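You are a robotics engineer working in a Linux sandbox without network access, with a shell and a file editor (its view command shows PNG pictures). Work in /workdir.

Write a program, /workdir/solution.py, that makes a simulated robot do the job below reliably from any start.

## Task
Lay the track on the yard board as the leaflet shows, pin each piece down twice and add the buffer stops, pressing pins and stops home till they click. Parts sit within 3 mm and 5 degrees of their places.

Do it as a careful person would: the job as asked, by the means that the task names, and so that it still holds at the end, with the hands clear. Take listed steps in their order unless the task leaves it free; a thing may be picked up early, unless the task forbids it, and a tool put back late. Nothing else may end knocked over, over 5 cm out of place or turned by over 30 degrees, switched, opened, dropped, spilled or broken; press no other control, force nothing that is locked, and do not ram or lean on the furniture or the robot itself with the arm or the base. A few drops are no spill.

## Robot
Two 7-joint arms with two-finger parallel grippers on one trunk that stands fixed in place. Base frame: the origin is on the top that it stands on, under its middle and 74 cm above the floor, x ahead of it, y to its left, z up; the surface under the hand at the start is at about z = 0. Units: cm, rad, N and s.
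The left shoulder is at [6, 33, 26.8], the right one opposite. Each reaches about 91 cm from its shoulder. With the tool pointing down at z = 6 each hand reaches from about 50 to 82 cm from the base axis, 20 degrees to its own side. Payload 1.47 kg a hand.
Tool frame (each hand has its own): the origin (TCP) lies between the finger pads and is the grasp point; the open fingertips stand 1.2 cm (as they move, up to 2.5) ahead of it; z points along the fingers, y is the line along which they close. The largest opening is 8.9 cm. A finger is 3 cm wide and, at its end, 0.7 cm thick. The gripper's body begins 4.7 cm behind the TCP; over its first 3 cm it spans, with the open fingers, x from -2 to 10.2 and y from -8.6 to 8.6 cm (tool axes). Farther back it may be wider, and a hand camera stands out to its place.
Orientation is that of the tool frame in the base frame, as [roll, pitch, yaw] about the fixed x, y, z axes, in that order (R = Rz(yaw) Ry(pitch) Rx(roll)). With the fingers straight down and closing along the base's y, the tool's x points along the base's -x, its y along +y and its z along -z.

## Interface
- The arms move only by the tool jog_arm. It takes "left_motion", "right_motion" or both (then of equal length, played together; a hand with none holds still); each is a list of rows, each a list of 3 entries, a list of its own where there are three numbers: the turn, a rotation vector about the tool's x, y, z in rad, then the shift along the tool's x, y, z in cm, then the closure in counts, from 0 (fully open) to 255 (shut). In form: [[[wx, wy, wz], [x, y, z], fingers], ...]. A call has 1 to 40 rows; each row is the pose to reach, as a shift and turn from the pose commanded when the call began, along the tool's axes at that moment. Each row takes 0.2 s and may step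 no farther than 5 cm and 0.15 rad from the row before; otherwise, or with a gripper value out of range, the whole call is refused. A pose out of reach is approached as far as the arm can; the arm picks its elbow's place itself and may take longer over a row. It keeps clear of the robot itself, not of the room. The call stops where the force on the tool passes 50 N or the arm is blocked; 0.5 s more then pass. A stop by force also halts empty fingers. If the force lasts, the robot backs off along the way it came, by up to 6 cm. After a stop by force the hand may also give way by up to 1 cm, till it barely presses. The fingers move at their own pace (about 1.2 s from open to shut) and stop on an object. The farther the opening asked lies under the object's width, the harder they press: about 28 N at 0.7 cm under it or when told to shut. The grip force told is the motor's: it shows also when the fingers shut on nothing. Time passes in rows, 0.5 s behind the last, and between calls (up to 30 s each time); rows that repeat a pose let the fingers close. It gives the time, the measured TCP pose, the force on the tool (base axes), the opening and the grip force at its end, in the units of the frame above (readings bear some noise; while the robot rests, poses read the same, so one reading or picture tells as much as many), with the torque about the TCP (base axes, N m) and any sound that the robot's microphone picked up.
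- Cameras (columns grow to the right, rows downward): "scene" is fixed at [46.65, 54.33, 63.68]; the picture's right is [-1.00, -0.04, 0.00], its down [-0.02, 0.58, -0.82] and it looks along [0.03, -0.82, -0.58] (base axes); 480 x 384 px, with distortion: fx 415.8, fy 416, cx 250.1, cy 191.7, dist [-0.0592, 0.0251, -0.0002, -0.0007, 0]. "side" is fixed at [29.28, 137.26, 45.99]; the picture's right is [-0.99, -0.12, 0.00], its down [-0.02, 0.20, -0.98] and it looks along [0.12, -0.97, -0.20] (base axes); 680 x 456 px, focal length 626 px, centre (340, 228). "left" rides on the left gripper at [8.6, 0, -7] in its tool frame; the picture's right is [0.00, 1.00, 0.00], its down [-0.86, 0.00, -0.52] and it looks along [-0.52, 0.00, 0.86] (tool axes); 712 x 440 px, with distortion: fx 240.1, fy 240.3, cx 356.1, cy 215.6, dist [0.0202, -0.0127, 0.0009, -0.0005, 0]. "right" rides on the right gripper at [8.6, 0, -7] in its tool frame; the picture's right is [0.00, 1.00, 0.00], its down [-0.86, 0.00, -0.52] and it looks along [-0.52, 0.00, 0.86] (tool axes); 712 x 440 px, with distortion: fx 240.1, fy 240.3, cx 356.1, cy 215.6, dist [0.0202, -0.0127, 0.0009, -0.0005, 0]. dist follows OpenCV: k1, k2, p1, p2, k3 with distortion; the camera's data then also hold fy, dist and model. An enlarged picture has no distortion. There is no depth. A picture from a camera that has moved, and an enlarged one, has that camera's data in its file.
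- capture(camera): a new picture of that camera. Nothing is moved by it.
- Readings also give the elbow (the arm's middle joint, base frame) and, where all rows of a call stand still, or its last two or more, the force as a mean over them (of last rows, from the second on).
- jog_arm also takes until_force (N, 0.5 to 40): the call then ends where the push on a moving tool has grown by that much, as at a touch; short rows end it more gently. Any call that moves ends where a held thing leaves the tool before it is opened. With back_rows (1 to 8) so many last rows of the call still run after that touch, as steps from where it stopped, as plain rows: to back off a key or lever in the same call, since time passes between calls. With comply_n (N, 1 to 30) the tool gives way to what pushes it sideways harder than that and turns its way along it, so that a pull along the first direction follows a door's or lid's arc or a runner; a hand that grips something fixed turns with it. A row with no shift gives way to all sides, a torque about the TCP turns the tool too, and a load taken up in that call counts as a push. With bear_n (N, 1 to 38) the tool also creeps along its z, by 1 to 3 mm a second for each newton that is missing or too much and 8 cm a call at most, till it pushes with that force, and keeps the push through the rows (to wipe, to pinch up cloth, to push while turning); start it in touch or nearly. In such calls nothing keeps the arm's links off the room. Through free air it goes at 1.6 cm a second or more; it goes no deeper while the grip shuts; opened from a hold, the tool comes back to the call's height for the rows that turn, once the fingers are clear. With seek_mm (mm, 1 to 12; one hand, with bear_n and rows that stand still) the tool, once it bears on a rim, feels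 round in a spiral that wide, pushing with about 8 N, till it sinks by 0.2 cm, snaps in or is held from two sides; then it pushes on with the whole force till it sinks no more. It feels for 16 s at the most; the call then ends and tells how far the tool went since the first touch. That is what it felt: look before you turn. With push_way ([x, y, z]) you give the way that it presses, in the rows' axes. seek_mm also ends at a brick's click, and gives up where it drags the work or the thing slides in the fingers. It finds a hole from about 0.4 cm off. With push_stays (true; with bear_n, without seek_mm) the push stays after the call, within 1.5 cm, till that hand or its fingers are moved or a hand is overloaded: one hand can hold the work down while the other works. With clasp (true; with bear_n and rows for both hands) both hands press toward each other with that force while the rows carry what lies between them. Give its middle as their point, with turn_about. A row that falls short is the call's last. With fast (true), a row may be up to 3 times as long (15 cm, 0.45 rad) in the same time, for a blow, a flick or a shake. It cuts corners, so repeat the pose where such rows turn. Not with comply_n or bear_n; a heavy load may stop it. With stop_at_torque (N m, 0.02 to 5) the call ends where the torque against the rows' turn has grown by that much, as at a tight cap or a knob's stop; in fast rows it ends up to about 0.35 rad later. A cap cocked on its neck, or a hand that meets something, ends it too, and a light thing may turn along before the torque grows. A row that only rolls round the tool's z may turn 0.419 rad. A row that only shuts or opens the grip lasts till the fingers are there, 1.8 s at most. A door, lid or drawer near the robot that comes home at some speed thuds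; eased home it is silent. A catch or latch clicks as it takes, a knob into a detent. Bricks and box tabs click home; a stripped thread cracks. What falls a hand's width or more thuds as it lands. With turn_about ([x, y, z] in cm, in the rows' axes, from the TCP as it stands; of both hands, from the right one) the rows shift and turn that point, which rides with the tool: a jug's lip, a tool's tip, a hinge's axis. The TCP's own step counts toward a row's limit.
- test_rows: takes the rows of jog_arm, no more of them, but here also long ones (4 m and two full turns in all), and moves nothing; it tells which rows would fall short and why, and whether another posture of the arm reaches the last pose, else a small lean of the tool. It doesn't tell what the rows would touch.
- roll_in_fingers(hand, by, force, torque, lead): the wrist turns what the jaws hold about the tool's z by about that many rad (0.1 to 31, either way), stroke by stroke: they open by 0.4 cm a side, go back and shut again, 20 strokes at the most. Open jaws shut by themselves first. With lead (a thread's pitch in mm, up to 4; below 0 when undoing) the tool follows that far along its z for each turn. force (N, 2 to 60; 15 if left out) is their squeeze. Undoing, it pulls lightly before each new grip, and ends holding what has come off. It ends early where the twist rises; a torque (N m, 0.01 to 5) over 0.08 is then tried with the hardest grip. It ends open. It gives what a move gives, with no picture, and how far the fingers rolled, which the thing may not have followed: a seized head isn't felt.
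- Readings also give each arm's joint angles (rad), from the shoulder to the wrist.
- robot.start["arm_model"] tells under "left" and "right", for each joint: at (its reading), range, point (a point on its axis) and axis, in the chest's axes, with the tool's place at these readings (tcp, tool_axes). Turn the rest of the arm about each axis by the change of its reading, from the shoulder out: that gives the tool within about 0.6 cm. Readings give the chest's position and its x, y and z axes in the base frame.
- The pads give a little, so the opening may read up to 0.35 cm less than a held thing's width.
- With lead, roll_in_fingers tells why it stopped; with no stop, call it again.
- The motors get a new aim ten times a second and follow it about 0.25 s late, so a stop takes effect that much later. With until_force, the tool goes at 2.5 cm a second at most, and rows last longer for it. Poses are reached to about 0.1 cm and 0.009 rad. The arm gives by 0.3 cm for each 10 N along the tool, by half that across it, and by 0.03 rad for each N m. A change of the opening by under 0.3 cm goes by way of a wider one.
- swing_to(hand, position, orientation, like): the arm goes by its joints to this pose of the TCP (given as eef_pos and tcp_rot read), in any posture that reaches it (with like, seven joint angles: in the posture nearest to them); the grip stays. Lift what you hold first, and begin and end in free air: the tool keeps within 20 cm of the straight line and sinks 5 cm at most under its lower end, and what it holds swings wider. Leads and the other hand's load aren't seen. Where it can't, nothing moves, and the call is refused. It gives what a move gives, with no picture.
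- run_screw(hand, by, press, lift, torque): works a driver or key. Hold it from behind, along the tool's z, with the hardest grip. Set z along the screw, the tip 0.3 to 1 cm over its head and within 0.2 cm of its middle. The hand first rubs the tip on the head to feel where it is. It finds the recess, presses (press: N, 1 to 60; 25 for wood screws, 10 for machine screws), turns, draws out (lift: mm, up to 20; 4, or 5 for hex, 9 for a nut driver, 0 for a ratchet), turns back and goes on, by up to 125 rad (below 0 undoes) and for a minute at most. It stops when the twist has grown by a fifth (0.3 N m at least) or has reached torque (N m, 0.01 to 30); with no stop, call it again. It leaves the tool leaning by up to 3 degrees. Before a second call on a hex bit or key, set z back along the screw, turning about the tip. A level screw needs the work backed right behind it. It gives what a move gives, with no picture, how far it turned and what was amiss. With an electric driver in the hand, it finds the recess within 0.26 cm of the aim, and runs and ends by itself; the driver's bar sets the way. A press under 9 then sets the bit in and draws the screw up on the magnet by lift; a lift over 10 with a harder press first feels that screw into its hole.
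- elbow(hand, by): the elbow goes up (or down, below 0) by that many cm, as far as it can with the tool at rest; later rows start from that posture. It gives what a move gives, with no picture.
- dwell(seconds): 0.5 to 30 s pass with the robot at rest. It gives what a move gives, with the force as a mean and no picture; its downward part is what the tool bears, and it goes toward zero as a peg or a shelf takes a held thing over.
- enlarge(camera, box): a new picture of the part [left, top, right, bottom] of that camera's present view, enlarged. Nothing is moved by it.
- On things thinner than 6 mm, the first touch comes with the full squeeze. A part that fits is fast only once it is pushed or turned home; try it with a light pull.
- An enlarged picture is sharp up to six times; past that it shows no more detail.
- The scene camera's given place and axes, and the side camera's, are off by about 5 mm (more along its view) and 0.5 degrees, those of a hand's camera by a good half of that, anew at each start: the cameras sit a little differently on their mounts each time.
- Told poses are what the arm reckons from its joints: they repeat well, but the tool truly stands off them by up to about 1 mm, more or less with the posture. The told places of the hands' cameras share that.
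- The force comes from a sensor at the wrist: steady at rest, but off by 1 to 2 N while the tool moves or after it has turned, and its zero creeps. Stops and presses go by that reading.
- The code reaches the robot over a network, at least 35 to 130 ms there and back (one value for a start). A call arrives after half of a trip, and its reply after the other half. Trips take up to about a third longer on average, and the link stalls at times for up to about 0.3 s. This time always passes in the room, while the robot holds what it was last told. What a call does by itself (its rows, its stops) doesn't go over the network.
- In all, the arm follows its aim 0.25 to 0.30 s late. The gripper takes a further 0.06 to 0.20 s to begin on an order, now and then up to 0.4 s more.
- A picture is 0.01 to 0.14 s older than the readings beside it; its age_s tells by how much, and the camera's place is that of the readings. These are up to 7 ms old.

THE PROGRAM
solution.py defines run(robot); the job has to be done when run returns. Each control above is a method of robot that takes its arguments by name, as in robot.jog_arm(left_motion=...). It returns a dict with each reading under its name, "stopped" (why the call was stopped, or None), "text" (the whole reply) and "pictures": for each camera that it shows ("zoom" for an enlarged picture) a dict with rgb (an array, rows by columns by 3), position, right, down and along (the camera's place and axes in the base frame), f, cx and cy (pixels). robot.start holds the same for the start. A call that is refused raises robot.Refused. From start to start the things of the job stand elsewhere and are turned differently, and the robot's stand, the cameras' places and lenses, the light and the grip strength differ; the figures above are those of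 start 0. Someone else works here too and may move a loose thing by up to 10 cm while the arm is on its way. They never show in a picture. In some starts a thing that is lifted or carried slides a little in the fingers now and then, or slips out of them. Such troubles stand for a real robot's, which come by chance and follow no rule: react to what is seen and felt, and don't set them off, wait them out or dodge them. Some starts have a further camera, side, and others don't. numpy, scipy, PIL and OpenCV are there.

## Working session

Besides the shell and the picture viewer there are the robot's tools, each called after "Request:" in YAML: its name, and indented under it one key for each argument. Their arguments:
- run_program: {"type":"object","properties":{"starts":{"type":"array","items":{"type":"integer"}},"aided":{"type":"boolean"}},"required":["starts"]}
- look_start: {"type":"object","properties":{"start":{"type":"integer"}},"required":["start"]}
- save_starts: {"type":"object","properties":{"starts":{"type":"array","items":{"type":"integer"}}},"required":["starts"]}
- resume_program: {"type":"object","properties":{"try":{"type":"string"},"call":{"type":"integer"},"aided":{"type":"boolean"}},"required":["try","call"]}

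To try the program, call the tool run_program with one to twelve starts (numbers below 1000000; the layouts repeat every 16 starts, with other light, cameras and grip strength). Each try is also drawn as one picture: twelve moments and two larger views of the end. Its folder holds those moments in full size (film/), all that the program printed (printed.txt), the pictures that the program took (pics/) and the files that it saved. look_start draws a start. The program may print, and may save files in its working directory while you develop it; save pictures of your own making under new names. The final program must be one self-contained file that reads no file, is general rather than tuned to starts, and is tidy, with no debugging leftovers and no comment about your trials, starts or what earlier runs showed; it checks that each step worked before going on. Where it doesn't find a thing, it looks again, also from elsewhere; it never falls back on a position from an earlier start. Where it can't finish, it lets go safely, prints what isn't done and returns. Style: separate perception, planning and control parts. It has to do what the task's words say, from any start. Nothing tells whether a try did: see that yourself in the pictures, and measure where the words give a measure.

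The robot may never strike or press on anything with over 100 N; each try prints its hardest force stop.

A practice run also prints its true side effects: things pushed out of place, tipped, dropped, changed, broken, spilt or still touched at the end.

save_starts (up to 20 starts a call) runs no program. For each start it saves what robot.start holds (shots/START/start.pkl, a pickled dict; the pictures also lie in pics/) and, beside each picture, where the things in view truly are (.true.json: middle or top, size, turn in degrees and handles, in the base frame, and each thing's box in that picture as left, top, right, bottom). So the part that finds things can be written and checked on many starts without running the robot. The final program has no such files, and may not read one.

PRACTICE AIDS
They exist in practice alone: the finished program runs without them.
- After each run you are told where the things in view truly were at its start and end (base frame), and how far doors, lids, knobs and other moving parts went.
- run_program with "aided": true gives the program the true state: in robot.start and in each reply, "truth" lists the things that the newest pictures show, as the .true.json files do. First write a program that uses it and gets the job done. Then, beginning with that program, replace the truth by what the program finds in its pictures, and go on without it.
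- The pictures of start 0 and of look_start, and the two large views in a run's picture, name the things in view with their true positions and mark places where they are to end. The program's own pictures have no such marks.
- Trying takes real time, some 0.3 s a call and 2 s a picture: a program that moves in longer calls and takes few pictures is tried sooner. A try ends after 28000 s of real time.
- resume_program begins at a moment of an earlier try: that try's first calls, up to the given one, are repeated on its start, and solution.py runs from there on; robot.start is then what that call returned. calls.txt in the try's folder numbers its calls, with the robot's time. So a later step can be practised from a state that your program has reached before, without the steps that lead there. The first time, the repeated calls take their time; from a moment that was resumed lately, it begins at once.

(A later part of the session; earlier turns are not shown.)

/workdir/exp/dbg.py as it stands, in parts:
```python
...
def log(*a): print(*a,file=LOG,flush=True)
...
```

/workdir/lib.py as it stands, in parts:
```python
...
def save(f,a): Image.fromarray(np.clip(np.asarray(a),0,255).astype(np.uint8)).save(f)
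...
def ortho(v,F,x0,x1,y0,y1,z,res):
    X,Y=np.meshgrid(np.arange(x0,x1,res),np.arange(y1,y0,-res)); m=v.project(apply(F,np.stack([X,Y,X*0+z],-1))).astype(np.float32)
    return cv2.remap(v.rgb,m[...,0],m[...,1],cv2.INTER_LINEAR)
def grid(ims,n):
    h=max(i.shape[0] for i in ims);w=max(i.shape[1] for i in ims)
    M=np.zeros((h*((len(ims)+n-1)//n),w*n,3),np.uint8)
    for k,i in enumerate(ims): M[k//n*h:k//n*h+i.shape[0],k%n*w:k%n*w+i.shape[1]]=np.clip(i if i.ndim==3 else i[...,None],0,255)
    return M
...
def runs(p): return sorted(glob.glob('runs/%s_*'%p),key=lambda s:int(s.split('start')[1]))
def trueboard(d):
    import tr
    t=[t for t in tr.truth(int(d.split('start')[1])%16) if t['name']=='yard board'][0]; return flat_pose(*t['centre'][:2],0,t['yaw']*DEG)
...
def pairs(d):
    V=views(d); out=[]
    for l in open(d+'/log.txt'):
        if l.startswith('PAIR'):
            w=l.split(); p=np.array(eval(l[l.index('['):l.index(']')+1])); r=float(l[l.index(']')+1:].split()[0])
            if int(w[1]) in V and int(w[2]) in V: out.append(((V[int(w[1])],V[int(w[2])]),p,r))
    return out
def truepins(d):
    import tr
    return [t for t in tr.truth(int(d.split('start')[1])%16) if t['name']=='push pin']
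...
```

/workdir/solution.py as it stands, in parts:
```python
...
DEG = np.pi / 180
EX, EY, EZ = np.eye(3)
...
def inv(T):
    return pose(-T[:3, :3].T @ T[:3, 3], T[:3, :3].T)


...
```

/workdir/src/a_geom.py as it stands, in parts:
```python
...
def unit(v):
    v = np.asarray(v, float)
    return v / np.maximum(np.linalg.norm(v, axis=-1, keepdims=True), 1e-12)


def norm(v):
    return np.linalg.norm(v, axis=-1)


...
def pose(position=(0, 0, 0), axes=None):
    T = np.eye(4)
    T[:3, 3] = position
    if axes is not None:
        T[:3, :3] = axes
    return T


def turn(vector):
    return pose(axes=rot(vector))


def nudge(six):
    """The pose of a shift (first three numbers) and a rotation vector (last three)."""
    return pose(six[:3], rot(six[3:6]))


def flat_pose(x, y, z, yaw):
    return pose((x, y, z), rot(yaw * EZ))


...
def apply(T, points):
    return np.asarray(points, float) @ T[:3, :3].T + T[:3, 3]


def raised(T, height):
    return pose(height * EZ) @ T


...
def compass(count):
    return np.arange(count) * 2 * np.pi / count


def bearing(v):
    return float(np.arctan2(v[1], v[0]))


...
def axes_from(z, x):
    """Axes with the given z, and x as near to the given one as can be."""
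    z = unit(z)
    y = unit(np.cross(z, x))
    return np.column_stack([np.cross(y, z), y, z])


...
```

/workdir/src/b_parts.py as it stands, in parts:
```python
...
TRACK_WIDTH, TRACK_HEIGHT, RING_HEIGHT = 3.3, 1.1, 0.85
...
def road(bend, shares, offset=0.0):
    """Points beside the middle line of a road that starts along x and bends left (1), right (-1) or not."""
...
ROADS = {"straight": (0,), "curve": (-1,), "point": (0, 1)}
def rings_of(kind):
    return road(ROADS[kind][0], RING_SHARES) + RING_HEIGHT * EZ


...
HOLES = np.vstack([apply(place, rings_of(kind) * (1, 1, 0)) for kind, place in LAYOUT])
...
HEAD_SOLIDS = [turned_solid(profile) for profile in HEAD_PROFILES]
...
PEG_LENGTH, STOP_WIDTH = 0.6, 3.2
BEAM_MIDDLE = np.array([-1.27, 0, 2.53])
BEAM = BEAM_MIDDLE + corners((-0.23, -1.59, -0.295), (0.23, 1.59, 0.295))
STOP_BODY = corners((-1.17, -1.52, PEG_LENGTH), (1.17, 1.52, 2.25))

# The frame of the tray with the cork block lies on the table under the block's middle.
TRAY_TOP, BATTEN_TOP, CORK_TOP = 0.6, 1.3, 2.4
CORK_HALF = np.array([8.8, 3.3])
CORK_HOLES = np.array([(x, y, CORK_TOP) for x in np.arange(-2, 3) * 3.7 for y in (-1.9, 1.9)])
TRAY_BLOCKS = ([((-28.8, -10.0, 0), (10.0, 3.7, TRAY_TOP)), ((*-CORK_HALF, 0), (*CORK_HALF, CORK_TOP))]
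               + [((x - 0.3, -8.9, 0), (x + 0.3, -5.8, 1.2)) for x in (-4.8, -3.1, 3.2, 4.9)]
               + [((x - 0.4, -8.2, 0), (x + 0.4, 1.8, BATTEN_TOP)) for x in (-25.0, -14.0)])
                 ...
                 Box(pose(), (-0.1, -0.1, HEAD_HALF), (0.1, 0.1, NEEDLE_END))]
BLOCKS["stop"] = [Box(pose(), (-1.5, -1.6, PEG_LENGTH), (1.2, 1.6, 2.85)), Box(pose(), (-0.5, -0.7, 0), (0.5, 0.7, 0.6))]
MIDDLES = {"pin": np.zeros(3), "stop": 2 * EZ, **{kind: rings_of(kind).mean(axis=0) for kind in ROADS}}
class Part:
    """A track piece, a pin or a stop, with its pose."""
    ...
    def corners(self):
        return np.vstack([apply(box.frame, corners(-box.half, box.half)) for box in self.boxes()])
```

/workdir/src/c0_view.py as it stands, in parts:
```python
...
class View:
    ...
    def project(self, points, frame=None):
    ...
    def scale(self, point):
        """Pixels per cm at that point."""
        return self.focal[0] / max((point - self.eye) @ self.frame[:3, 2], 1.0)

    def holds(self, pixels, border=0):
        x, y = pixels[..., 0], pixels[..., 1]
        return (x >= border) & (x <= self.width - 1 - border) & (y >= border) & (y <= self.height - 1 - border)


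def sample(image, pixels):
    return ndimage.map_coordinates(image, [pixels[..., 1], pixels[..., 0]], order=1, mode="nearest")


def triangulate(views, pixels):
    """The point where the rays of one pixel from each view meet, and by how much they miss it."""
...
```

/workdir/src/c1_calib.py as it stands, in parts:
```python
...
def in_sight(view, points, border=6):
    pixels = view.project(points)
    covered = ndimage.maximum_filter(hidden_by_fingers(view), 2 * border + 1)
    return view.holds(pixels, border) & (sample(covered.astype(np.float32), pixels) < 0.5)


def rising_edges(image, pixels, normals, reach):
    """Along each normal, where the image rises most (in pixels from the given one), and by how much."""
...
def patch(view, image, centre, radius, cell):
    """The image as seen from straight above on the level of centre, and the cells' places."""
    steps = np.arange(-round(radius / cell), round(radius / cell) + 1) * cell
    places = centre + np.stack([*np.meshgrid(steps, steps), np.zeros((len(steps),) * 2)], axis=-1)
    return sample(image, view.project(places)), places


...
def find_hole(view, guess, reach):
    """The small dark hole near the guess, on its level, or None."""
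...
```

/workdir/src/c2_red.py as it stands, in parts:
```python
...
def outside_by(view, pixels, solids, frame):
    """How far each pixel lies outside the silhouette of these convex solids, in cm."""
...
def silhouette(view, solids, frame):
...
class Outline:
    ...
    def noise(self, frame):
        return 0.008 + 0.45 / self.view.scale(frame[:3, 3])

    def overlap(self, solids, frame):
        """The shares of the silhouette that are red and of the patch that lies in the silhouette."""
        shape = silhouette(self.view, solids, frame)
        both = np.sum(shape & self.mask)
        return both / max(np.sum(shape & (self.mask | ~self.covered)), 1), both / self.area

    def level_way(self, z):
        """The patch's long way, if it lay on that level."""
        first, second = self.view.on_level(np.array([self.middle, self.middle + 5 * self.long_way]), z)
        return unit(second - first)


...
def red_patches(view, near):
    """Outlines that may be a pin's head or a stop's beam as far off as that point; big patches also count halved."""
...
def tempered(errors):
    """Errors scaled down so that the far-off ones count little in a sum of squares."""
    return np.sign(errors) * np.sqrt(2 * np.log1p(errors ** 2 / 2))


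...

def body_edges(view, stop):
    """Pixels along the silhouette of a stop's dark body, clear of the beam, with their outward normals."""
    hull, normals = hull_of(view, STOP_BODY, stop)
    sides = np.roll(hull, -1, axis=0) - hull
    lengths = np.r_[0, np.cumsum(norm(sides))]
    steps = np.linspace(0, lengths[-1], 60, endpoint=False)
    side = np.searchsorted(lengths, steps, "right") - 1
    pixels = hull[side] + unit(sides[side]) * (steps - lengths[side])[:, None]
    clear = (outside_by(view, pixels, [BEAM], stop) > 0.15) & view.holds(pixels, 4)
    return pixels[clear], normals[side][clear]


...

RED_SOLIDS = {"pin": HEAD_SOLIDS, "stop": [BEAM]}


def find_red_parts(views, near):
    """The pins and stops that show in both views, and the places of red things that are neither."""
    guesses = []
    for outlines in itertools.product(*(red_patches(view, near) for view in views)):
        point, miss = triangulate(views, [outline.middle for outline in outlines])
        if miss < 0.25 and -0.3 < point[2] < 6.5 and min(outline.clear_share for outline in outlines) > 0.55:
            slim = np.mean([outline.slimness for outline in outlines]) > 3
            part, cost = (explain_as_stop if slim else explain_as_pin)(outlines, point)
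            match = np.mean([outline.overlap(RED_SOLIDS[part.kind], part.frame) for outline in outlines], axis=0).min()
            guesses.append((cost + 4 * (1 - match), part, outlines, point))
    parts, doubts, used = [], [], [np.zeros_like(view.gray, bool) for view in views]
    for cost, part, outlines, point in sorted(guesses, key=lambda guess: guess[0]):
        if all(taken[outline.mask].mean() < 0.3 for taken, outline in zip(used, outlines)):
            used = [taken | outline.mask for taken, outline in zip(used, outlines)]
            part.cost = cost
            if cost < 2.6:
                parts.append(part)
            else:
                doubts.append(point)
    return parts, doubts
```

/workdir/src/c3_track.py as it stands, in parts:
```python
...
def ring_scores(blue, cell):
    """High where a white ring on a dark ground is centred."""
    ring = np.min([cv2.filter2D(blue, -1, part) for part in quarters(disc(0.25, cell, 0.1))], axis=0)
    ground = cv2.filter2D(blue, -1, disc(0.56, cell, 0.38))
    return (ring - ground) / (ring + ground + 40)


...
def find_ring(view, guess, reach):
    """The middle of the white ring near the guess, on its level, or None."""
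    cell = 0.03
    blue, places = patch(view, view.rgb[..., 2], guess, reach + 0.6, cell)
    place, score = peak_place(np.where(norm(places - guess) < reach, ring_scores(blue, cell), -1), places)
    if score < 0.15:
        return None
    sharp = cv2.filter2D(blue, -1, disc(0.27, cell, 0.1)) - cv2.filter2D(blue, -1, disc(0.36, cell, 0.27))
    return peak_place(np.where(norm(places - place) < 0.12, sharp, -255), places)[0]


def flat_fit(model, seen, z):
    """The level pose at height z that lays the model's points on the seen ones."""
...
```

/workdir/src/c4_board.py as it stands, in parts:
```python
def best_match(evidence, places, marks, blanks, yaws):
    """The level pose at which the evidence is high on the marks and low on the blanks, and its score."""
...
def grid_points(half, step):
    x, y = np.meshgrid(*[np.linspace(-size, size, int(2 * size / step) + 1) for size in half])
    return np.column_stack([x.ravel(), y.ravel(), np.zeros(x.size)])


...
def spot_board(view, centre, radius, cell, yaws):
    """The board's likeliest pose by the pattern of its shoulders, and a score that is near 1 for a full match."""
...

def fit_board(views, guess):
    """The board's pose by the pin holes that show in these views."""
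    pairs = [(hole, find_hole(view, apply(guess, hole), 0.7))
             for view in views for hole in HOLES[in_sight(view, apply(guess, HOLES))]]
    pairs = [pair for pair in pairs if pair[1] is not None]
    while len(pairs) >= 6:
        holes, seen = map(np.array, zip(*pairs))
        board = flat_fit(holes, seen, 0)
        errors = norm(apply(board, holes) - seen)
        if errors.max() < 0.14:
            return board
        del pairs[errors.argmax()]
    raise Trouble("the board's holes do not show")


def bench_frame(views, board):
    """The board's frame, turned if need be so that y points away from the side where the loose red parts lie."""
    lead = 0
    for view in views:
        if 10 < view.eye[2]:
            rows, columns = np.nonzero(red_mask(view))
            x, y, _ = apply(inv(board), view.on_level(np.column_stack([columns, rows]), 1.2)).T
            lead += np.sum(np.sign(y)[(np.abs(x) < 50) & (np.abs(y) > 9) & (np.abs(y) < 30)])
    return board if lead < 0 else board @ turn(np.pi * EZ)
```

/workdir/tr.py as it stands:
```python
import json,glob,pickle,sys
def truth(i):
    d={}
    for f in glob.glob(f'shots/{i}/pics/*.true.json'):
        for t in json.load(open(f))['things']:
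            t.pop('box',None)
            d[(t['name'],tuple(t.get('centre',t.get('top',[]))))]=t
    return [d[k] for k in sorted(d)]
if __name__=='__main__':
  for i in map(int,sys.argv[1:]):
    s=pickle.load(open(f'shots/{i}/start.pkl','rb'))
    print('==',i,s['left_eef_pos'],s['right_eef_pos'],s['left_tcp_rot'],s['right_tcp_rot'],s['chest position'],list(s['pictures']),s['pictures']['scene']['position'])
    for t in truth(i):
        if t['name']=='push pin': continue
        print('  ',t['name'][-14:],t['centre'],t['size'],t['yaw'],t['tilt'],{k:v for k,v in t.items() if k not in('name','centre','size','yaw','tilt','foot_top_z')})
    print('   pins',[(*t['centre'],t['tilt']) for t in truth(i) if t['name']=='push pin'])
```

View /workdir/v/a.png

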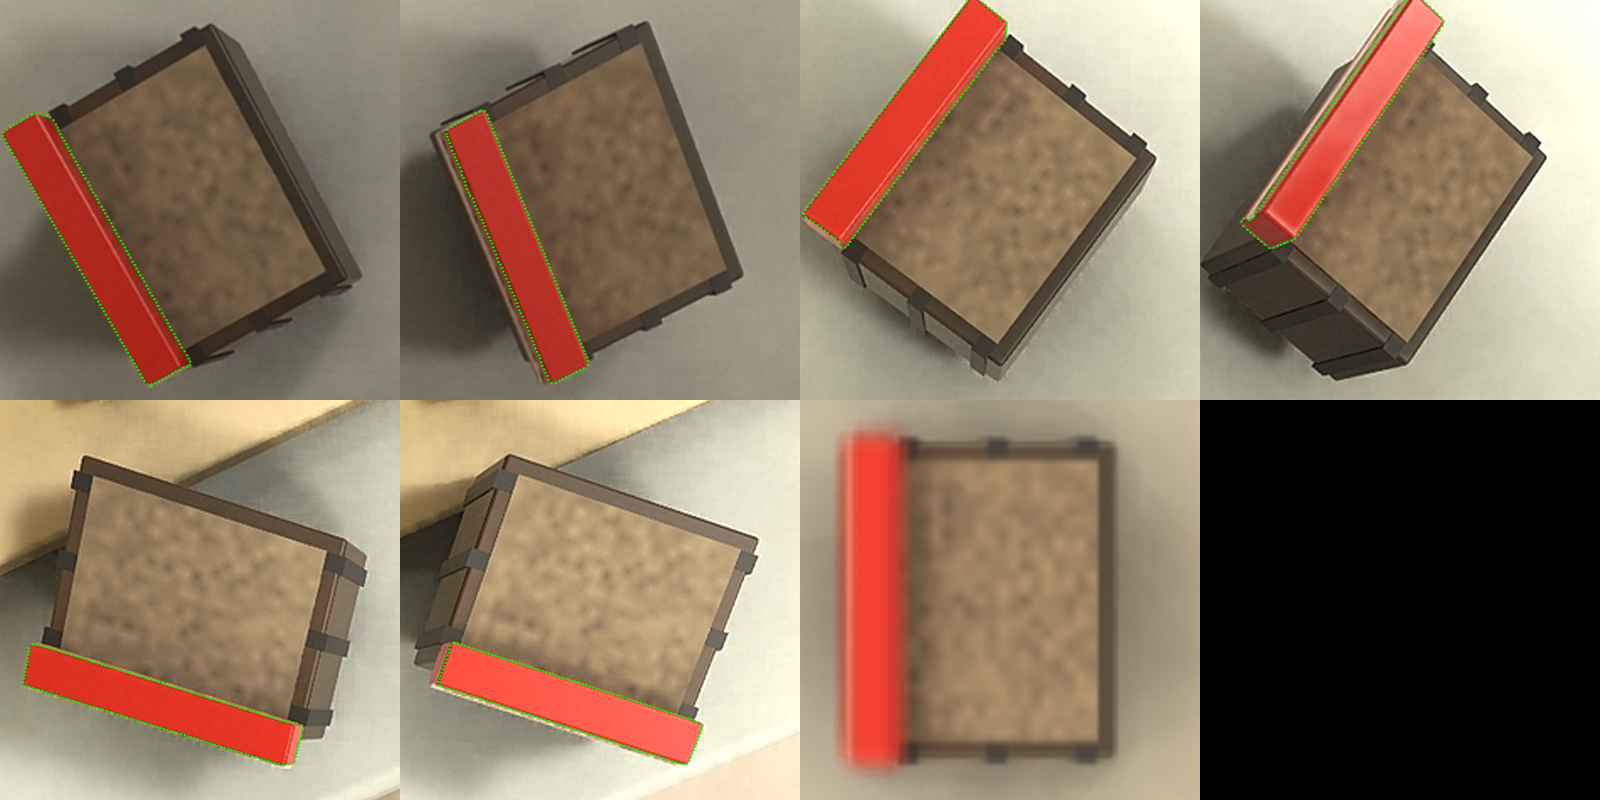

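```bash
cd /workdir && python3 - <<'E'
s=open('src/b_parts.py').read()
s=s.replace('''BEAM_MIDDLE = np.array([-1.27, 0, 2.53])
BEAM = BEAM_MIDDLE + corners((-0.23, -1.59, -0.295), (0.23, 1.59, 0.295))
STOP_BODY = corners((-1.17, -1.52, PEG_LENGTH), (1.17, 1.52, 2.25))
''','''BEAM_MIDDLE = np.array([-1.27, 0, 2.63])
BEAM = BEAM_MIDDLE + corners((-0.235, -1.59, -0.295), (0.235, 1.59, 0.295))
STOP_BODY = corners((-1.15, -1.57, PEG_LENGTH), (1.15, 1.57, 2.33))
STOP_BALLAST = np.array([(-0.7, -1.41, 2.35), (0.98, -1.41, 2.35), (0.98, 1.41, 2.35), (-0.7, 1.41, 2.35)])
''').replace("(1.2, 1.6, 2.85)","(1.2, 1.6, 2.95)")
open('src/b_parts.py','w').write(s)
s=open('src/c2_red.py').read()
i=s.index('def body_edges'); j=s.index('RED_SOLIDS =')
s=s[:i]+'''def stop_edges(view, stop):
    """Points on a stop's edges from dark to light, round its body and its ballast; their pixels and normals."""
    body = apply(stop, STOP_BODY)
    ring = body[cv2.convexHull(view.project(body).astype(np.float32), returnPoints=False)[:, 0]]
    sides = [(a, b, 1) for a, b in zip(ring, np.roll(ring, -1, axis=0))]
    if unit(view.eye - apply(stop, 2 * EZ)) @ stop[:3, 2] > 0.3:
        ballast = apply(stop, STOP_BALLAST)
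        sides += [(a, b, 3) for a, b in zip(ballast, ballast[1:])]
    points, normals = [], []
    for a, b, density in sides:
        along = view.project(b) - view.project(a)
        count = int(2.5 * density * norm(along) / view.scale(a))
        points += list(np.linspace(a, b, count + 2)[1:-1])
        normals += [unit(along)[::-1] * (1, -1)] * count
    points, normals = np.array(points), np.array(normals)
    pixels = view.project(points)
    clear = (outside_by(view, pixels, [BEAM], stop) > 0.15) & view.holds(pixels, 4)
    return points[clear], pixels[clear], normals[clear]


def stop_contrast(view, stop):
    _, pixels, normals = stop_edges(view, stop)
    step = normals * max(0.09 * view.scale(stop[:3, 3]), 1.2)
    dark, light = (np.log(sample(view.gray, pixels + side * step) + 10) for side in (-1, 2))
    return np.sum(np.minimum(light - dark, 0.6)) / max(len(pixels), 20)


def beam_misfit(outline, stop):
    """The beam's sides may not show red, and the body may hide a part of it."""
    misfits = [outline.misfit([BEAM], stop), outline.misfit([BEAM[1::2]], stop)]
    if apply(inv(stop), outline.view.eye)[2] < 6:
        misfits.append(np.maximum(np.abs(outline.misfit([STOP_BODY], stop)), misfits[0]))
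    return np.choose(np.argmin(np.abs(misfits), axis=0), misfits)


def fit_stop(outlines, guess, reach=0.0, prior=lambda stop: []):
    """The stop's pose by its beam's outlines and its other edges within reach, and the cost per edge point."""
    edges = []
    for outline in outlines if reach else []:
        view = outline.view
        points, pixels, normals = stop_edges(view, guess)
        offsets, rises = rising_edges(np.log(view.gray + 10), pixels, normals, int(reach * view.scale(guess[:3, 3])) + 1)
        good = (rises > 0.12) & (sample(np.float32(outline.covered), pixels) == 0)
        edges.append((outline, apply(inv(guess), points[good]), (pixels + offsets[:, None] * normals)[good], normals[good]))

    def placed(x):
        return guess @ pose(BEAM_MIDDLE) @ nudge(x) @ pose(-BEAM_MIDDLE)

    def misfit(x):
        stop = placed(x)
        errors = [0.5 * beam_misfit(outline, stop) / outline.noise(guess) for outline in outlines]
        for outline, points, pixels, normals in edges:
            off = np.sum((outline.view.project(apply(stop, points)) - pixels) * normals, axis=1)
            errors.append(off / outline.view.scale(guess[:3, 3]) / outline.noise(guess))
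        return np.r_[tempered(np.concatenate(errors)), x[4] / 0.1, prior(stop)]

    fit = least_squares(misfit, np.zeros(6), max_nfev=25, ftol=1e-3, x_scale=0.3)
    return placed(fit.x), fit.cost / len(fit.fun)


def explain_as_stop(outlines, point):
    guess = flat_pose(*point, bearing(outlines[0].level_way(point[2])) + np.pi / 2) @ pose(-BEAM_MIDDLE)
    beam = fit_stop(outlines, guess)[0] @ pose(BEAM_MIDDLE)
    beam[:3, :3] = axes_from(EZ - beam[2, 1] * beam[:3, 1], np.cross(beam[:3, 1], EZ))
    guesses = [raised(beam @ turn(yaw * EZ) @ turn(roll * EY) @ pose(-BEAM_MIDDLE), lift)
               for yaw in (0, np.pi) for roll in compass(60) for lift in (-0.2, 0)]
    stop = max((one for one in guesses if apply(one, STOP_BODY)[:, 2].min() > -0.9), default=guess,
               key=lambda one: sum(stop_contrast(outline.view, one) for outline in outlines) + 0.15 * one[2, 2])
    stop, cost = fit_stop(outlines, fit_stop(outlines, stop, 0.2)[0], 0.08)
    if stop[2, 2] > np.cos(9 * DEG):
        stop, cost = fit_stop(outlines, stop, 0.08, lambda one: one[:2, 2] / 0.001)
    return Part("stop", stop), cost


def red_match(outline, part):
    """How well a part's red and a patch cover each other, from 0 to 1."""
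    view = outline.view
    shape = silhouette(view, HEAD_SOLIDS if part.kind == "pin" else [BEAM], part.frame)
    both = np.sum(shape & outline.mask)
    if part.kind == "stop":
        seen_from_above = apply(inv(part.frame), view.eye)[2] > 6
        shape &= silhouette(view, [BEAM[1::2]], part.frame) if seen_from_above else ~silhouette(view, [STOP_BODY], part.frame)
    return min(np.sum(shape & outline.mask) / max(np.sum(shape & (outline.mask | ~outline.covered)), 1), both / outline.area)


'''+s[s.index('def find_red_parts'):]
s=s.replace('''np.mean([outline.overlap(RED_SOLIDS[part.kind], part.frame) for outline in outlines], axis=0).min()''','''np.mean([red_match(outline, part) for outline in outlines])''')
i=s.index('    def overlap(');j=s.index('    def level_way')
s=s[:i]+s[j:]
open('src/c2_red.py','w').write(s)
E
cat > exp/t3.py <<'E'
from lib import *
import lib
D=[]
for d in runs('021'):
    T=np.array([t['centre'] for t in truepins(d)])
    for V,p,r in pairs(d):
        if r==4.5 and norm(T-p).min()>1.3:
            q=sorted(find_red_parts(V,p)[0],key=lambda q:norm(q.middle-p))[0]
            if q.kind!='stop': continue
            O=[min(red_patches(v,p),key=lambda o:norm(o.middle-v.project(p))) for v in V]
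            f=fit_stop(O,q.frame,.08)[0]; print(d[-2:],V[0].n,'z %.2f c %.2f'%(q.frame[2,3],q.cost),(f[2,:2]/DEG).round(1),end=' | ')
            D.append((O,q.frame))
def m(x):
    lib.BEAM=corners((x[0],-x[2],x[3]),(x[1],x[2],x[4]))
    return np.concatenate([beam_misfit(o,S) for O,S in D for o in O])/.02
print(least_squares(m,[-1.505,-1.035,1.59,2.335,2.925],loss='cauchy').x)
E
python3 - < exp/t3.py; S=1 python3 - < exp/t2.py
```

```text
16 52 z 0.55 c 0.58 [0.6 0.3] | 16 68 z 0.07 c 0.22 [0.8 0.2] | 17 43 z -0.02 c 0.46 [ 0.8 -0. ] | 17 63 z 0.04 c 0.23 [ 0.3 -0.5] | 19 47 z -0.04 c 0.36 [0.1 0.6] | 19 84 z 0.03 c 0.48 [1.6 0.2] | 20 56 z 0.65 c 0.51 [-1.6  2.1] | 20 60 z 0.04 c 0.20 [ 0.8 -0.2] | 21 39 z -0.05 c 0.29 [ 0.9 -0.2] | 21 79 z 0.05 c 0.37 [1.6 0. ] | 24 43 z 0.52 c 0.43 [ 1.7 -0.6] | 25 47 z 0.04 c 0.45 [2.4 0.1] | 25 51 z 0.06 c 0.37 [0.9 0.1] | 26 37 z -0.04 c 0.22 [ 1.2 -0. ] | 26 63 z 0.69 c 0.24 [0.7 0.2] | 29 47 z 0.01 c 0.41 [0.1 0.5] | 29 67 z 0.01 c 0.44 [ 1.9 -0. ] | 30 37 z -0.00 c 0.22 [0.3 0.3] | 30 47 z -0.05 c 0.29 [ 1.8 -0. ] | 31 59 z -0.03 c 0.23 [ 0.5 -0. ] | 31 79 z 0.07 c 0.29 [0.3 0.8] | [-1.529 -1.024  1.598  2.372  2.825]
16 6s [21 e0.46 c0.6 n0.16/0.01 z0.41 s86] [21 e0.39 c0.6 n0.05/0.00 z0.81 s3] . . S(0.4 z0.04 t0) [25 e0.36 c0.5 n0.07/0.00 z1.47 s5] [25 e1.10 c0.5 n0.10/0.09 z1.25 s-89] . . . . S(0.8 z0.70 t0) [25 e0.38 c0.8 n0.37/0.00 z0.92 s4] . . [25 e0.21 c1.3 n0.11/0.00 z0.72 s-1] S(0.2 z0.50 t0) S(0.5 z-0.06 t0) . . . . . . .
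17 11s . . . . . . . . . S(0.9 z0.04 t0) . . . . . . S(0.5 z-0.15 t0) . . . S(0.7 z0.04 t0) . . .
19 7s S(0.5 z-0.12 t0) . S(0.5 z-0.20 t0) . . . . . . . . . S(1.3 z-0.46 t0) [25 e0.25 c1.4 n0.56/0.00 z1.25 s4] S(0.4 z-0.12 t0) . . . . . . . . .
20 8s [21 e0.36 c1.2 n0.12/0.01 z0.82 s7] [21 e0.26 c1.3 n0.08/0.00 z1.53 s0] [21 e0.33 c1.3 n0.14/0.00 z1.37 s9] [21 e0.25 c1.3 n0.10/0.00 z0.80 s0] S(0.7 z-0.13 t0) . . . . [25 e0.30 c1.3 n0.03/0.00 z0.53 s-8] [25 e0.21 c1.3 n0.10/0.01 z0.46 s12] [25 e0.13 c1.3 n0.05/0.00 z1.25 s-2] [25 e0.44 c1.3 n0.13/0.02 z0.45 s-7] [25 e0.28 c1.4 n0.15/0.00 z1.05 s-5] [25 e0.24 c1.6 n0.03/0.01 z0.48 s-4] S(0.6 z-0.09 t0) S(0.7 z0.57 t0) . . [31 e0.04 c1.2 n0.14/0.00 z0.59 s-1] [31 e0.09 c1.3 n0.10/0.00 z0.60 s-6] [31 e0.17 c1.3 n0.10/0.01 z0.65 s8] [31 e0.07 c1.4 n0.11/0.01 z0.68 s-6]
21 9s S(0.6 z-0.14 t0) . . . [22 e0.27 c1.3 n0.33/0.01 z0.59 s-11] . S(0.5 z0.15 t0) . S(0.6 z-0.09 t0) . . . . . . . . . S(0.3 z-0.04 t0) . . . . . . . .
22 0s
24 6s DOUBT21 . . . . . . . . . . . . [25 e0.13 c1.2 n0.44/0.00 z1.21 s1] S(1.7 z0.18 t0) S(0.4 z0.46 t0) . . . . . [31 e0.40 c0.7 n0.41/0.00 z0.98 s-10] .
25 10s . . . . S(0.3 z-0.16 t0) . . . . . . . . S(0.8 z2.39 t115) [25 e0.07 c1.2 n0.29/0.00 z1.20 s-1] S(0.3 z-0.10 t0) . S(0.4 z-0.01 t0) . . . . . . .
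26 8s . . . . DOUBT26 . . S(0.6 z0.47 t0) . . . . . . . S(0.4 z-0.03 t0) S(0.4 z0.57 t0) . . . . . . . .
29 9s . . . S(0.4 z-0.14 t0) . . . . . . S(0.8 z-0.11 t0) . . . [25 e0.20 c1.2 n0.30/0.01 z0.47 s-1] S(0.4 z-0.06 t0) . S(0.5 z-0.05 t0) . . . . . .
30 15s . . . . . [21 e2.23 c1.1 n0.24/0.06 z1.25 s62] . S(0.5 z-0.11 t0) . . . . . . . . S(0.8 z2.09 t118) . . S(0.4 z-0.07 t0) . . . . . S(0.6 z0.01 t0) . .
31 10s S(0.6 z0.01 t0) . S(0.3 z-0.01 t0) S(0.6 z-0.05 t0) . . . . . . . [25 e0.17 c1.3 n0.12/0.00 z0.74 s-3] S(0.5 z-0.21 t0) . . . . . . . . .
[0.011 0.008 0.03 ] [0.082 0.096 0.132]
```

View /workdir/v/a.png

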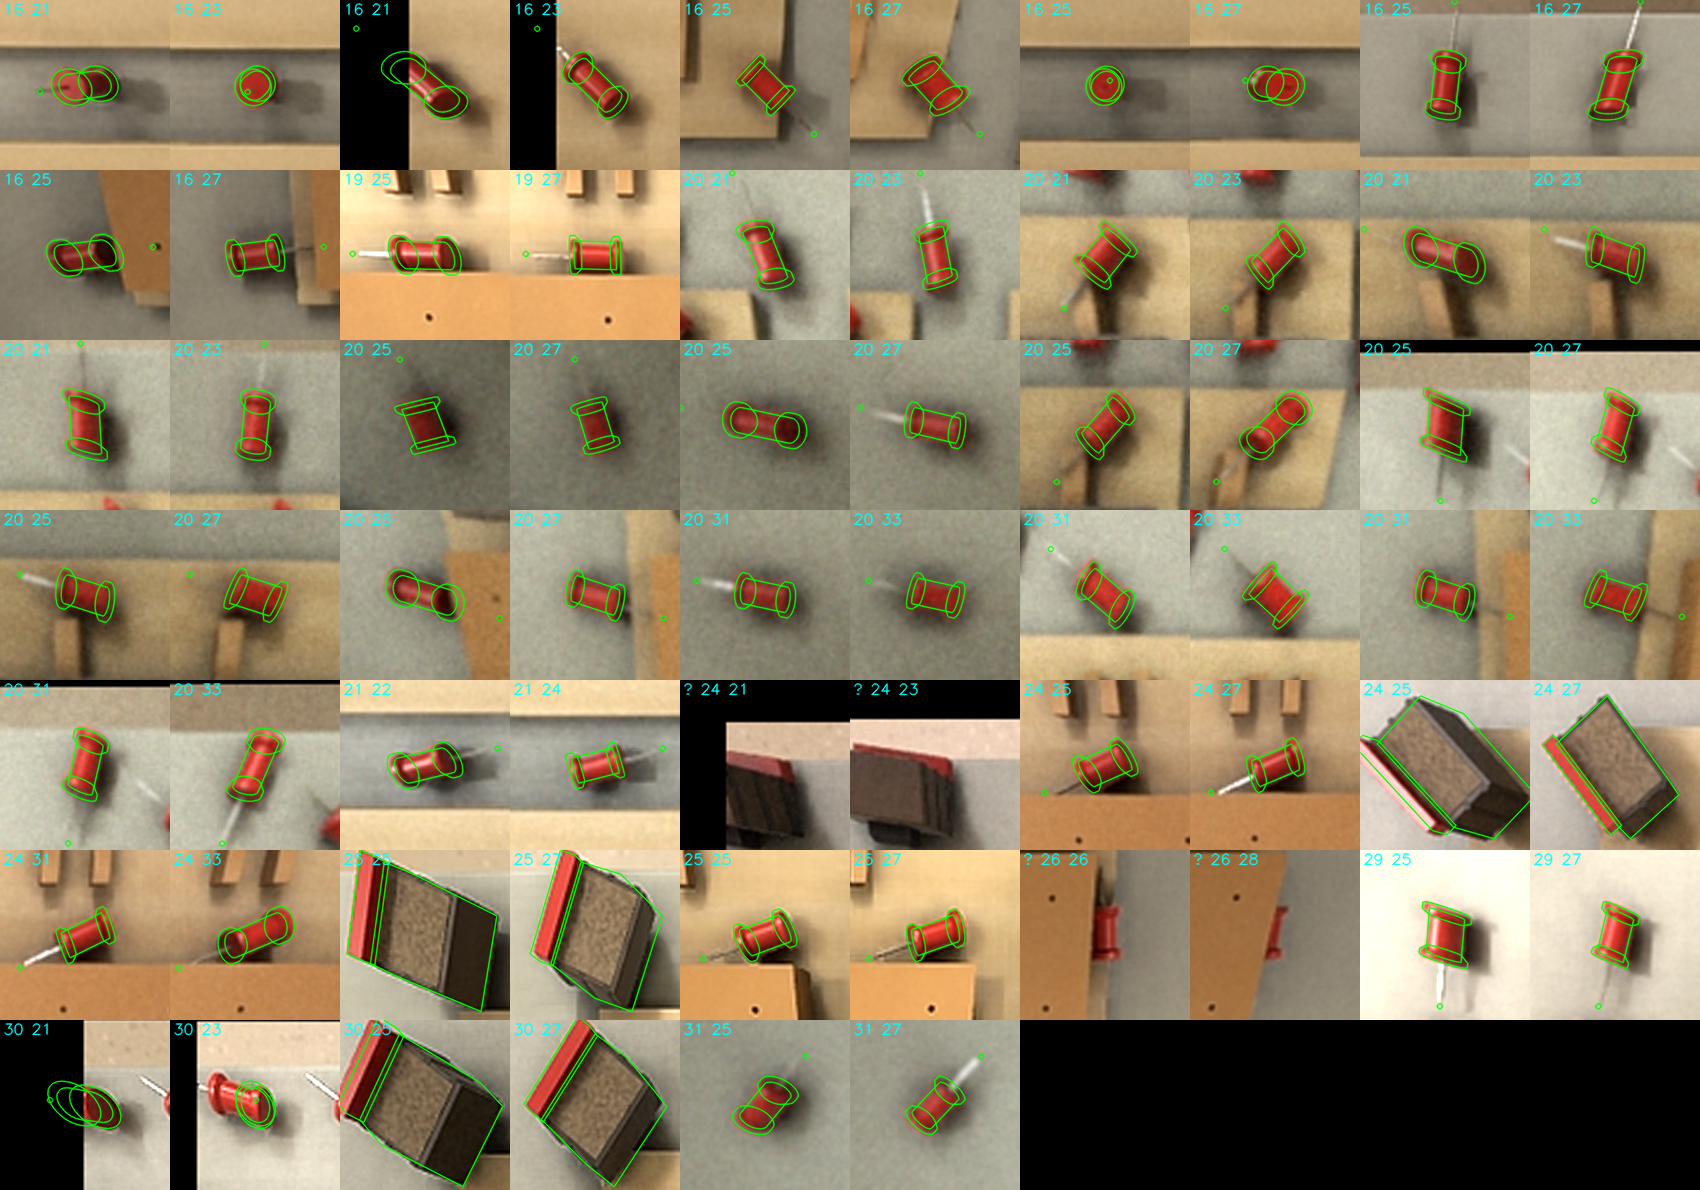

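```bash
cd /workdir && python3 - <<'E'
s=open('src/b_parts.py').read()
s=s.replace("[-1.27, 0, 2.63]","[-1.275, 0, 2.6]").replace("(-0.235, -1.59, -0.295), (0.235, 1.59, 0.295)","(-0.25, -1.6, -0.25), (0.25, 1.6, 0.25)").replace("(1.2, 1.6, 2.95)","(1.2, 1.6, 2.85)")
open('src/b_parts.py','w').write(s)
s=open('src/c2_red.py').read()
s=s.replace("return np.sum(np.minimum(light - dark, 0.6)) / max(len(pixels), 20)","return np.sum(np.minimum(light - dark, 0.6) - 0.15) / 25")
open('src/c2_red.py','w').write(s)
s=open('src/c3_track.py').read()
s+='''def ring_candidates(view, centre, radius):
    cell = max(0.06, 0.8 / view.scale(centre))
    blue, places = patch(view, view.rgb[..., 2], centre * (1, 1, 0) + 2.4 * EZ, radius, cell)
    scores = ring_scores(blue, cell)
    peaks = places[(scores == ndimage.maximum_filter(scores, int(1 / cell))) & (scores > 0.1)]
    return view.project(peaks[in_sight(view, peaks, 3)])


def find_rings(views, centre, radius):
    rings = []
    for pixels in itertools.product(*(ring_candidates(view, centre, radius) for view in views)):
        point, miss = triangulate(views, pixels)
        if miss < 0.3 and 0.2 < point[2] < 5.5:
            seen = [find_ring(view, point, 0.3) for view in views]
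            if all(place is not None for place in seen):
                rings.append(triangulate(views, [view.project(place) for view, place in zip(views, seen)])[0])
    return rings


def rail_contrast(view, frame, bend, shares):
    """How much brighter than their surroundings the rails of that road show."""
    offsets = np.arange(-14, 15) * 0.025
    points = np.array([[road(bend, shares, side + offset) for offset in offsets] for side in (-0.86, 0.86)])
    strips = np.log(sample(view.gray, view.project(apply(frame, points + TRACK_HEIGHT * EZ))) + 10)
    ridges = strips[:, 10:-10] - np.maximum(strips[:, :-20], strips[:, 20:])
    return float(np.clip(ridges, -0.3, 0.6).mean(axis=(0, 2)).max())


def piece_pose(kind, rings):
    """The pose of a piece whose rings are at these two places, if it does not lean sideways."""
    def between(first, second):
        along = unit(second - first)
        return pose((first + second) / 2, axes_from(EZ - along[2] * along, along))

    return between(*rings) @ inv(between(*rings_of(kind)))


def find_pieces(views, centre, radius):
    """The track pieces whose rings both show within that radius, told apart by their rails."""
    def rails(frame, bend, start):
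        return np.mean([rail_contrast(view, frame, bend, np.linspace(start, 0.97, 80)) for view in views])

    guesses = []
    for rings in itertools.permutations(find_rings(views, centre, radius), 2):
        for kind, bends in ROADS.items():
            if abs(norm(rings[1] - rings[0]) - norm(np.diff(rings_of(kind), axis=0)[0])) < 0.3:
                frame = piece_pose(kind, rings)
                main = rails(frame, bends[0], 0.03)
                branch = sum(rails(frame, bend, 0.65) - 0.5 * main for bend in bends[1:])
                if main > 0.12:
                    guesses.append((main + branch, Part(kind, frame), np.array(rings)))
    pieces, used = [], np.full((1, 3), np.inf)
    for score, piece, rings in sorted(guesses, key=lambda guess: -guess[0]):
        if norm(rings[:, None] - used).min() > 1:
            piece.cost = score
            pieces.append(piece)
            used = np.vstack([used, rings])
    return pieces


'''
s=s.replace("if score < 0.15:","if score < 0.1:")
open('src/c3_track.py','w').write(s)
s=open('src/c4_board.py').read()
i=s.index('def fit_board');j=s.index('def bench_frame')
s=s[:i]+'''def fit_holes(views, guess, holes, reach=0.7):
    """The level pose near the guess at which these holes show in the views, or None."""
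    pairs = [(hole, find_hole(view, apply(guess, hole), reach))
             for view in views for hole in holes[in_sight(view, apply(guess, holes))]]
    pairs = [pair for pair in pairs if pair[1] is not None]
    while len(pairs) >= 9:
        holes, seen = map(np.array, zip(*pairs))
        frame = flat_fit(holes, seen, 0)
        errors = norm(apply(frame, holes) - seen)
        if errors.max() < 0.2:
            return frame
        del pairs[errors.argmax()]
    return None


def find_board(views, guess):
    """The board's exact pose from views that show most of it, or None."""
    yaws = bearing(guess[:3, 0]) + np.arange(-8, 8.1, 0.5) * DEG
    rough = max((spot_board(view, guess[:3, 3], 40, 0.2, yaws) for view in views), key=lambda match: match[1])[0]
    return fit_holes(views, rough, HOLES)


def find_cork(views, centre, radius, bench):
    """The frame of the tray with the cork block, by the block's orange top and its holes, or None."""
    evidence = []
    for view in views:
        warmth, places = patch(view, np.log((view.rgb[..., 0] + 5) / (view.rgb[..., 1] + 5)),
                               centre * (1, 1, 0) + CORK_TOP * EZ, radius + 10, 0.2)
        evidence.append(np.where(warmth < 0.7, np.maximum(warmth, 0), 0) * in_sight(view, places))
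    around = grid_points(CORK_HALF + 1, 0.25)
    inside = np.all(np.abs(around[:, :2]) < CORK_HALF, axis=1)
    rim = inside & np.any(np.abs(around[:, :2]) > CORK_HALF - 1.5, axis=1)
    yaws = bearing(bench[:3, 0]) + np.arange(-45, 46, 2) * DEG
    rough = best_match(np.min(evidence, axis=0), places, around[rim], around[~inside], yaws)[0]
    if all(in_sight(view, apply(rough, CORK_HOLES)).all() for view in views):
        return fit_holes(views, rough, CORK_HOLES)
    return None


'''+s[j:]
open('src/c4_board.py','w').write(s)
E
cat > exp/t4.py <<'E'
from lib import *
import tr
H=[]
for d in runs('021'):
    T=[t for t in tr.truth(int(d[-2:])%16) if 'track' in t['name']]; out=[]; t0=time.time(); B=trueboard(d); B=flat_pose(*B[:2,3],0,135*DEG)
    for V,p,r in pairs(d):
        if r not in (20,8): continue
        out.append('|')
        for q in find_pieces(V,p,r+6):
            t=min(T,key=lambda t:norm(t['centre']-q.middle)); ok=q.kind[:5] in t['name']; e=(apply(q.frame,[8.38,0,.5])-t['centre'])@B[:3,:3]
            out.append('%s%s%.2f z%.1f'%(q.kind[0],'' if ok and norm(e)<2.5 else 'WRONG',q.cost,q.middle[2]-.85))
        if r==20:
            c=find_cork(V,p,r,B)
            if c is not None:
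                out.append('C(%.1f %.1f %.1f)'%(*apply(inv(B),c[:3,3])[:2],bearing(c[:3,0])/DEG))
                h=[[find_hole(v,x,.6) for x in apply(c,CORK_HOLES)] for v in V]
                if all(x is not None for y in h for x in y): H.append(apply(inv(c),[triangulate(V,[v.project(x) for v,x in zip(V,xs)])[0] for xs in zip(*h)])); last=(V,c)
    print(d[-2:],'%.0fs'%(time.time()-t0),*out)
print(len(H),np.mean(H,0).T)
V,c=last; ims=[]
for z in (.6,1.25,2.4):
    im=np.ascontiguousarray(np.clip(sum(ortho(v,c,-31,12,-12,5,z,.03) for v in V)*.7,0,255).astype(np.uint8))
    for lo,hi in TRAY_BLOCKS:
        if abs(hi[2]-z)<.1: cv2.rectangle(im,*[(int((p[0]+31)/.03),int((5-p[1])/.03)) for p in (lo,hi)],(0,0,255),1)
    ims.append(im)
save('v/a.png',grid(ims,1))
E
sed -i 's/; last=(V,c)/; last=(V,c) if apply(inv(B),p)[0]<30 else last/' exp/t4.py; python3 - < exp/t4.py
```

```text
16 12s | s0.60 z1.4 s0.60 z1.4 | s0.60 z1.2 c0.60 z1.2 s0.60 z1.2 p0.53 z1.0 | p0.50 z1.5 sWRONG0.13 z2.6 C(31.0 -14.8 135.0) | C(31.1 -14.8 135.0) | p0.51 z1.3 | s0.60 z1.3 c0.60 z1.3 | s0.60 z1.5
17 11s | s0.60 z1.4 s0.60 z1.4 c0.60 z1.2 sWRONG0.30 z1.9 | c0.60 z1.4 s0.60 z1.5 p0.53 z1.4 cWRONG0.14 z2.0 cWRONG0.14 z3.3 | p0.51 z1.4 cWRONG0.12 z2.3 C(31.0 -14.9 135.1) | C(31.0 -14.9 135.0) | p0.51 z1.4 | c0.60 z1.4 | s0.60 z1.4 s0.60 z1.4
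19 11s | s0.60 z1.4 s0.60 z1.4 | c0.60 z1.3 s0.60 z1.3 p0.54 z1.4 cWRONG0.13 z2.8 | p0.52 z1.3 C(31.2 -14.9 134.9) | C(31.3 -14.8 135.0) | p0.52 z1.4 cWRONG0.14 z1.4 | c0.60 z1.3 | s0.60 z1.3 s0.59 z1.3
20 10s | s0.60 z1.3 s0.59 z1.3 | s0.59 z1.5 c0.59 z1.4 p0.50 z1.6 | p0.49 z1.2 cWRONG0.12 z2.1 C(31.2 -14.8 135.0) | C(31.3 -14.7 135.0) | p0.48 z1.3 | c0.60 z1.3 s0.22 z-0.4 sWRONG0.19 z-0.5 | s0.60 z1.2 s0.54 z1.2
21 11s | s0.60 z1.2 s0.60 z1.2 | s0.60 z1.1 c0.60 z1.2 s0.60 z1.2 p0.52 z1.4 | p0.50 z1.3 cWRONG0.14 z1.9 C(31.2 -14.7 134.9) | C(31.2 -14.7 134.9) | p0.51 z1.3 | c0.60 z1.4 | s0.60 z1.4 s0.60 z1.4
22 0s
24 11s | s0.60 z1.4 s0.60 z1.4 | c0.60 z1.3 s0.60 z1.3 p0.52 z1.3 cWRONG0.16 z0.9 | p0.50 z1.3 C(31.1 -14.7 135.1) | C(31.2 -14.8 135.1) | p0.51 z1.3 cWRONG0.13 z1.2 | c0.60 z1.3 s0.27 z1.3 | s0.60 z1.2
25 14s | s0.60 z1.4 s0.60 z1.4 | c0.60 z1.2 s0.60 z1.2 p0.54 z1.2 cWRONG0.13 z2.8 | p0.49 z1.3 sWRONG0.15 z2.0 C(31.0 -14.7 134.9) | C(31.1 -14.7 135.0) | p0.53 z1.3 | c0.60 z1.4 | s0.60 z1.3 s0.59 z1.3
26 12s | s0.60 z1.4 s0.60 z1.4 c0.60 z1.4 s0.60 z1.4 | c0.60 z1.3 s0.59 z1.3 p0.51 z1.2 | p0.51 z1.4 C(31.1 -14.7 135.1) | C(31.1 -14.7 135.0) | p0.49 z1.3 cWRONG0.17 z1.1 | c0.60 z1.4 | s0.60 z1.3 s0.60 z1.3
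29 13s | s0.60 z1.5 s0.59 z1.5 sWRONG0.12 z-0.1 | c0.60 z1.3 s0.60 z1.3 p0.51 z1.2 | p0.51 z1.3 cWRONG0.16 z0.1 C(31.0 -14.8 135.0) | C(31.1 -14.8 135.0) | p0.50 z1.3 | c0.60 z1.3 s0.27 z1.4 | s0.60 z1.3 s0.50 z1.3
30 19s | s0.60 z1.3 s0.60 z1.3 | c0.60 z1.5 s0.60 z1.5 p0.55 z1.5 | p0.50 z1.5 C(31.0 -14.6 135.0) | C(31.0 -14.8 135.1) | p0.54 z1.5 | c0.60 z1.5 s0.37 z1.5 s0.14 z-0.2 | s0.59 z1.3 s0.50 z1.3
31 17s | s0.60 z1.4 s0.59 z1.4 | s0.59 z1.4 c0.59 z1.3 s0.59 z1.4 s0.59 z1.4 p0.51 z1.3 cWRONG0.13 z1.0 sWRONG0.12 z0.8 | p0.49 z1.4 cWRONG0.12 z1.8 sWRONG0.12 z0.6 C(35.7 -15.1 135.0) | C(35.7 -15.0 135.1) | p0.49 z1.4 cWRONG0.15 z1.4 | c0.60 z1.3 sWRONG0.22 z0.1 sWRONG0.19 z0.2 | s0.60 z1.2 s0.29 z1.2
19 [[-7.408 -7.407 -3.708 -3.705 -0.007 -0.005  3.696  3.696  7.398  7.396]
 [-1.807  1.798 -1.808  1.799 -1.807  1.799 -1.808  1.798 -1.807  1.798]
 [ 2.322  2.323  2.32   2.321  2.314  2.317  2.307  2.318  2.315  2.306]]
```

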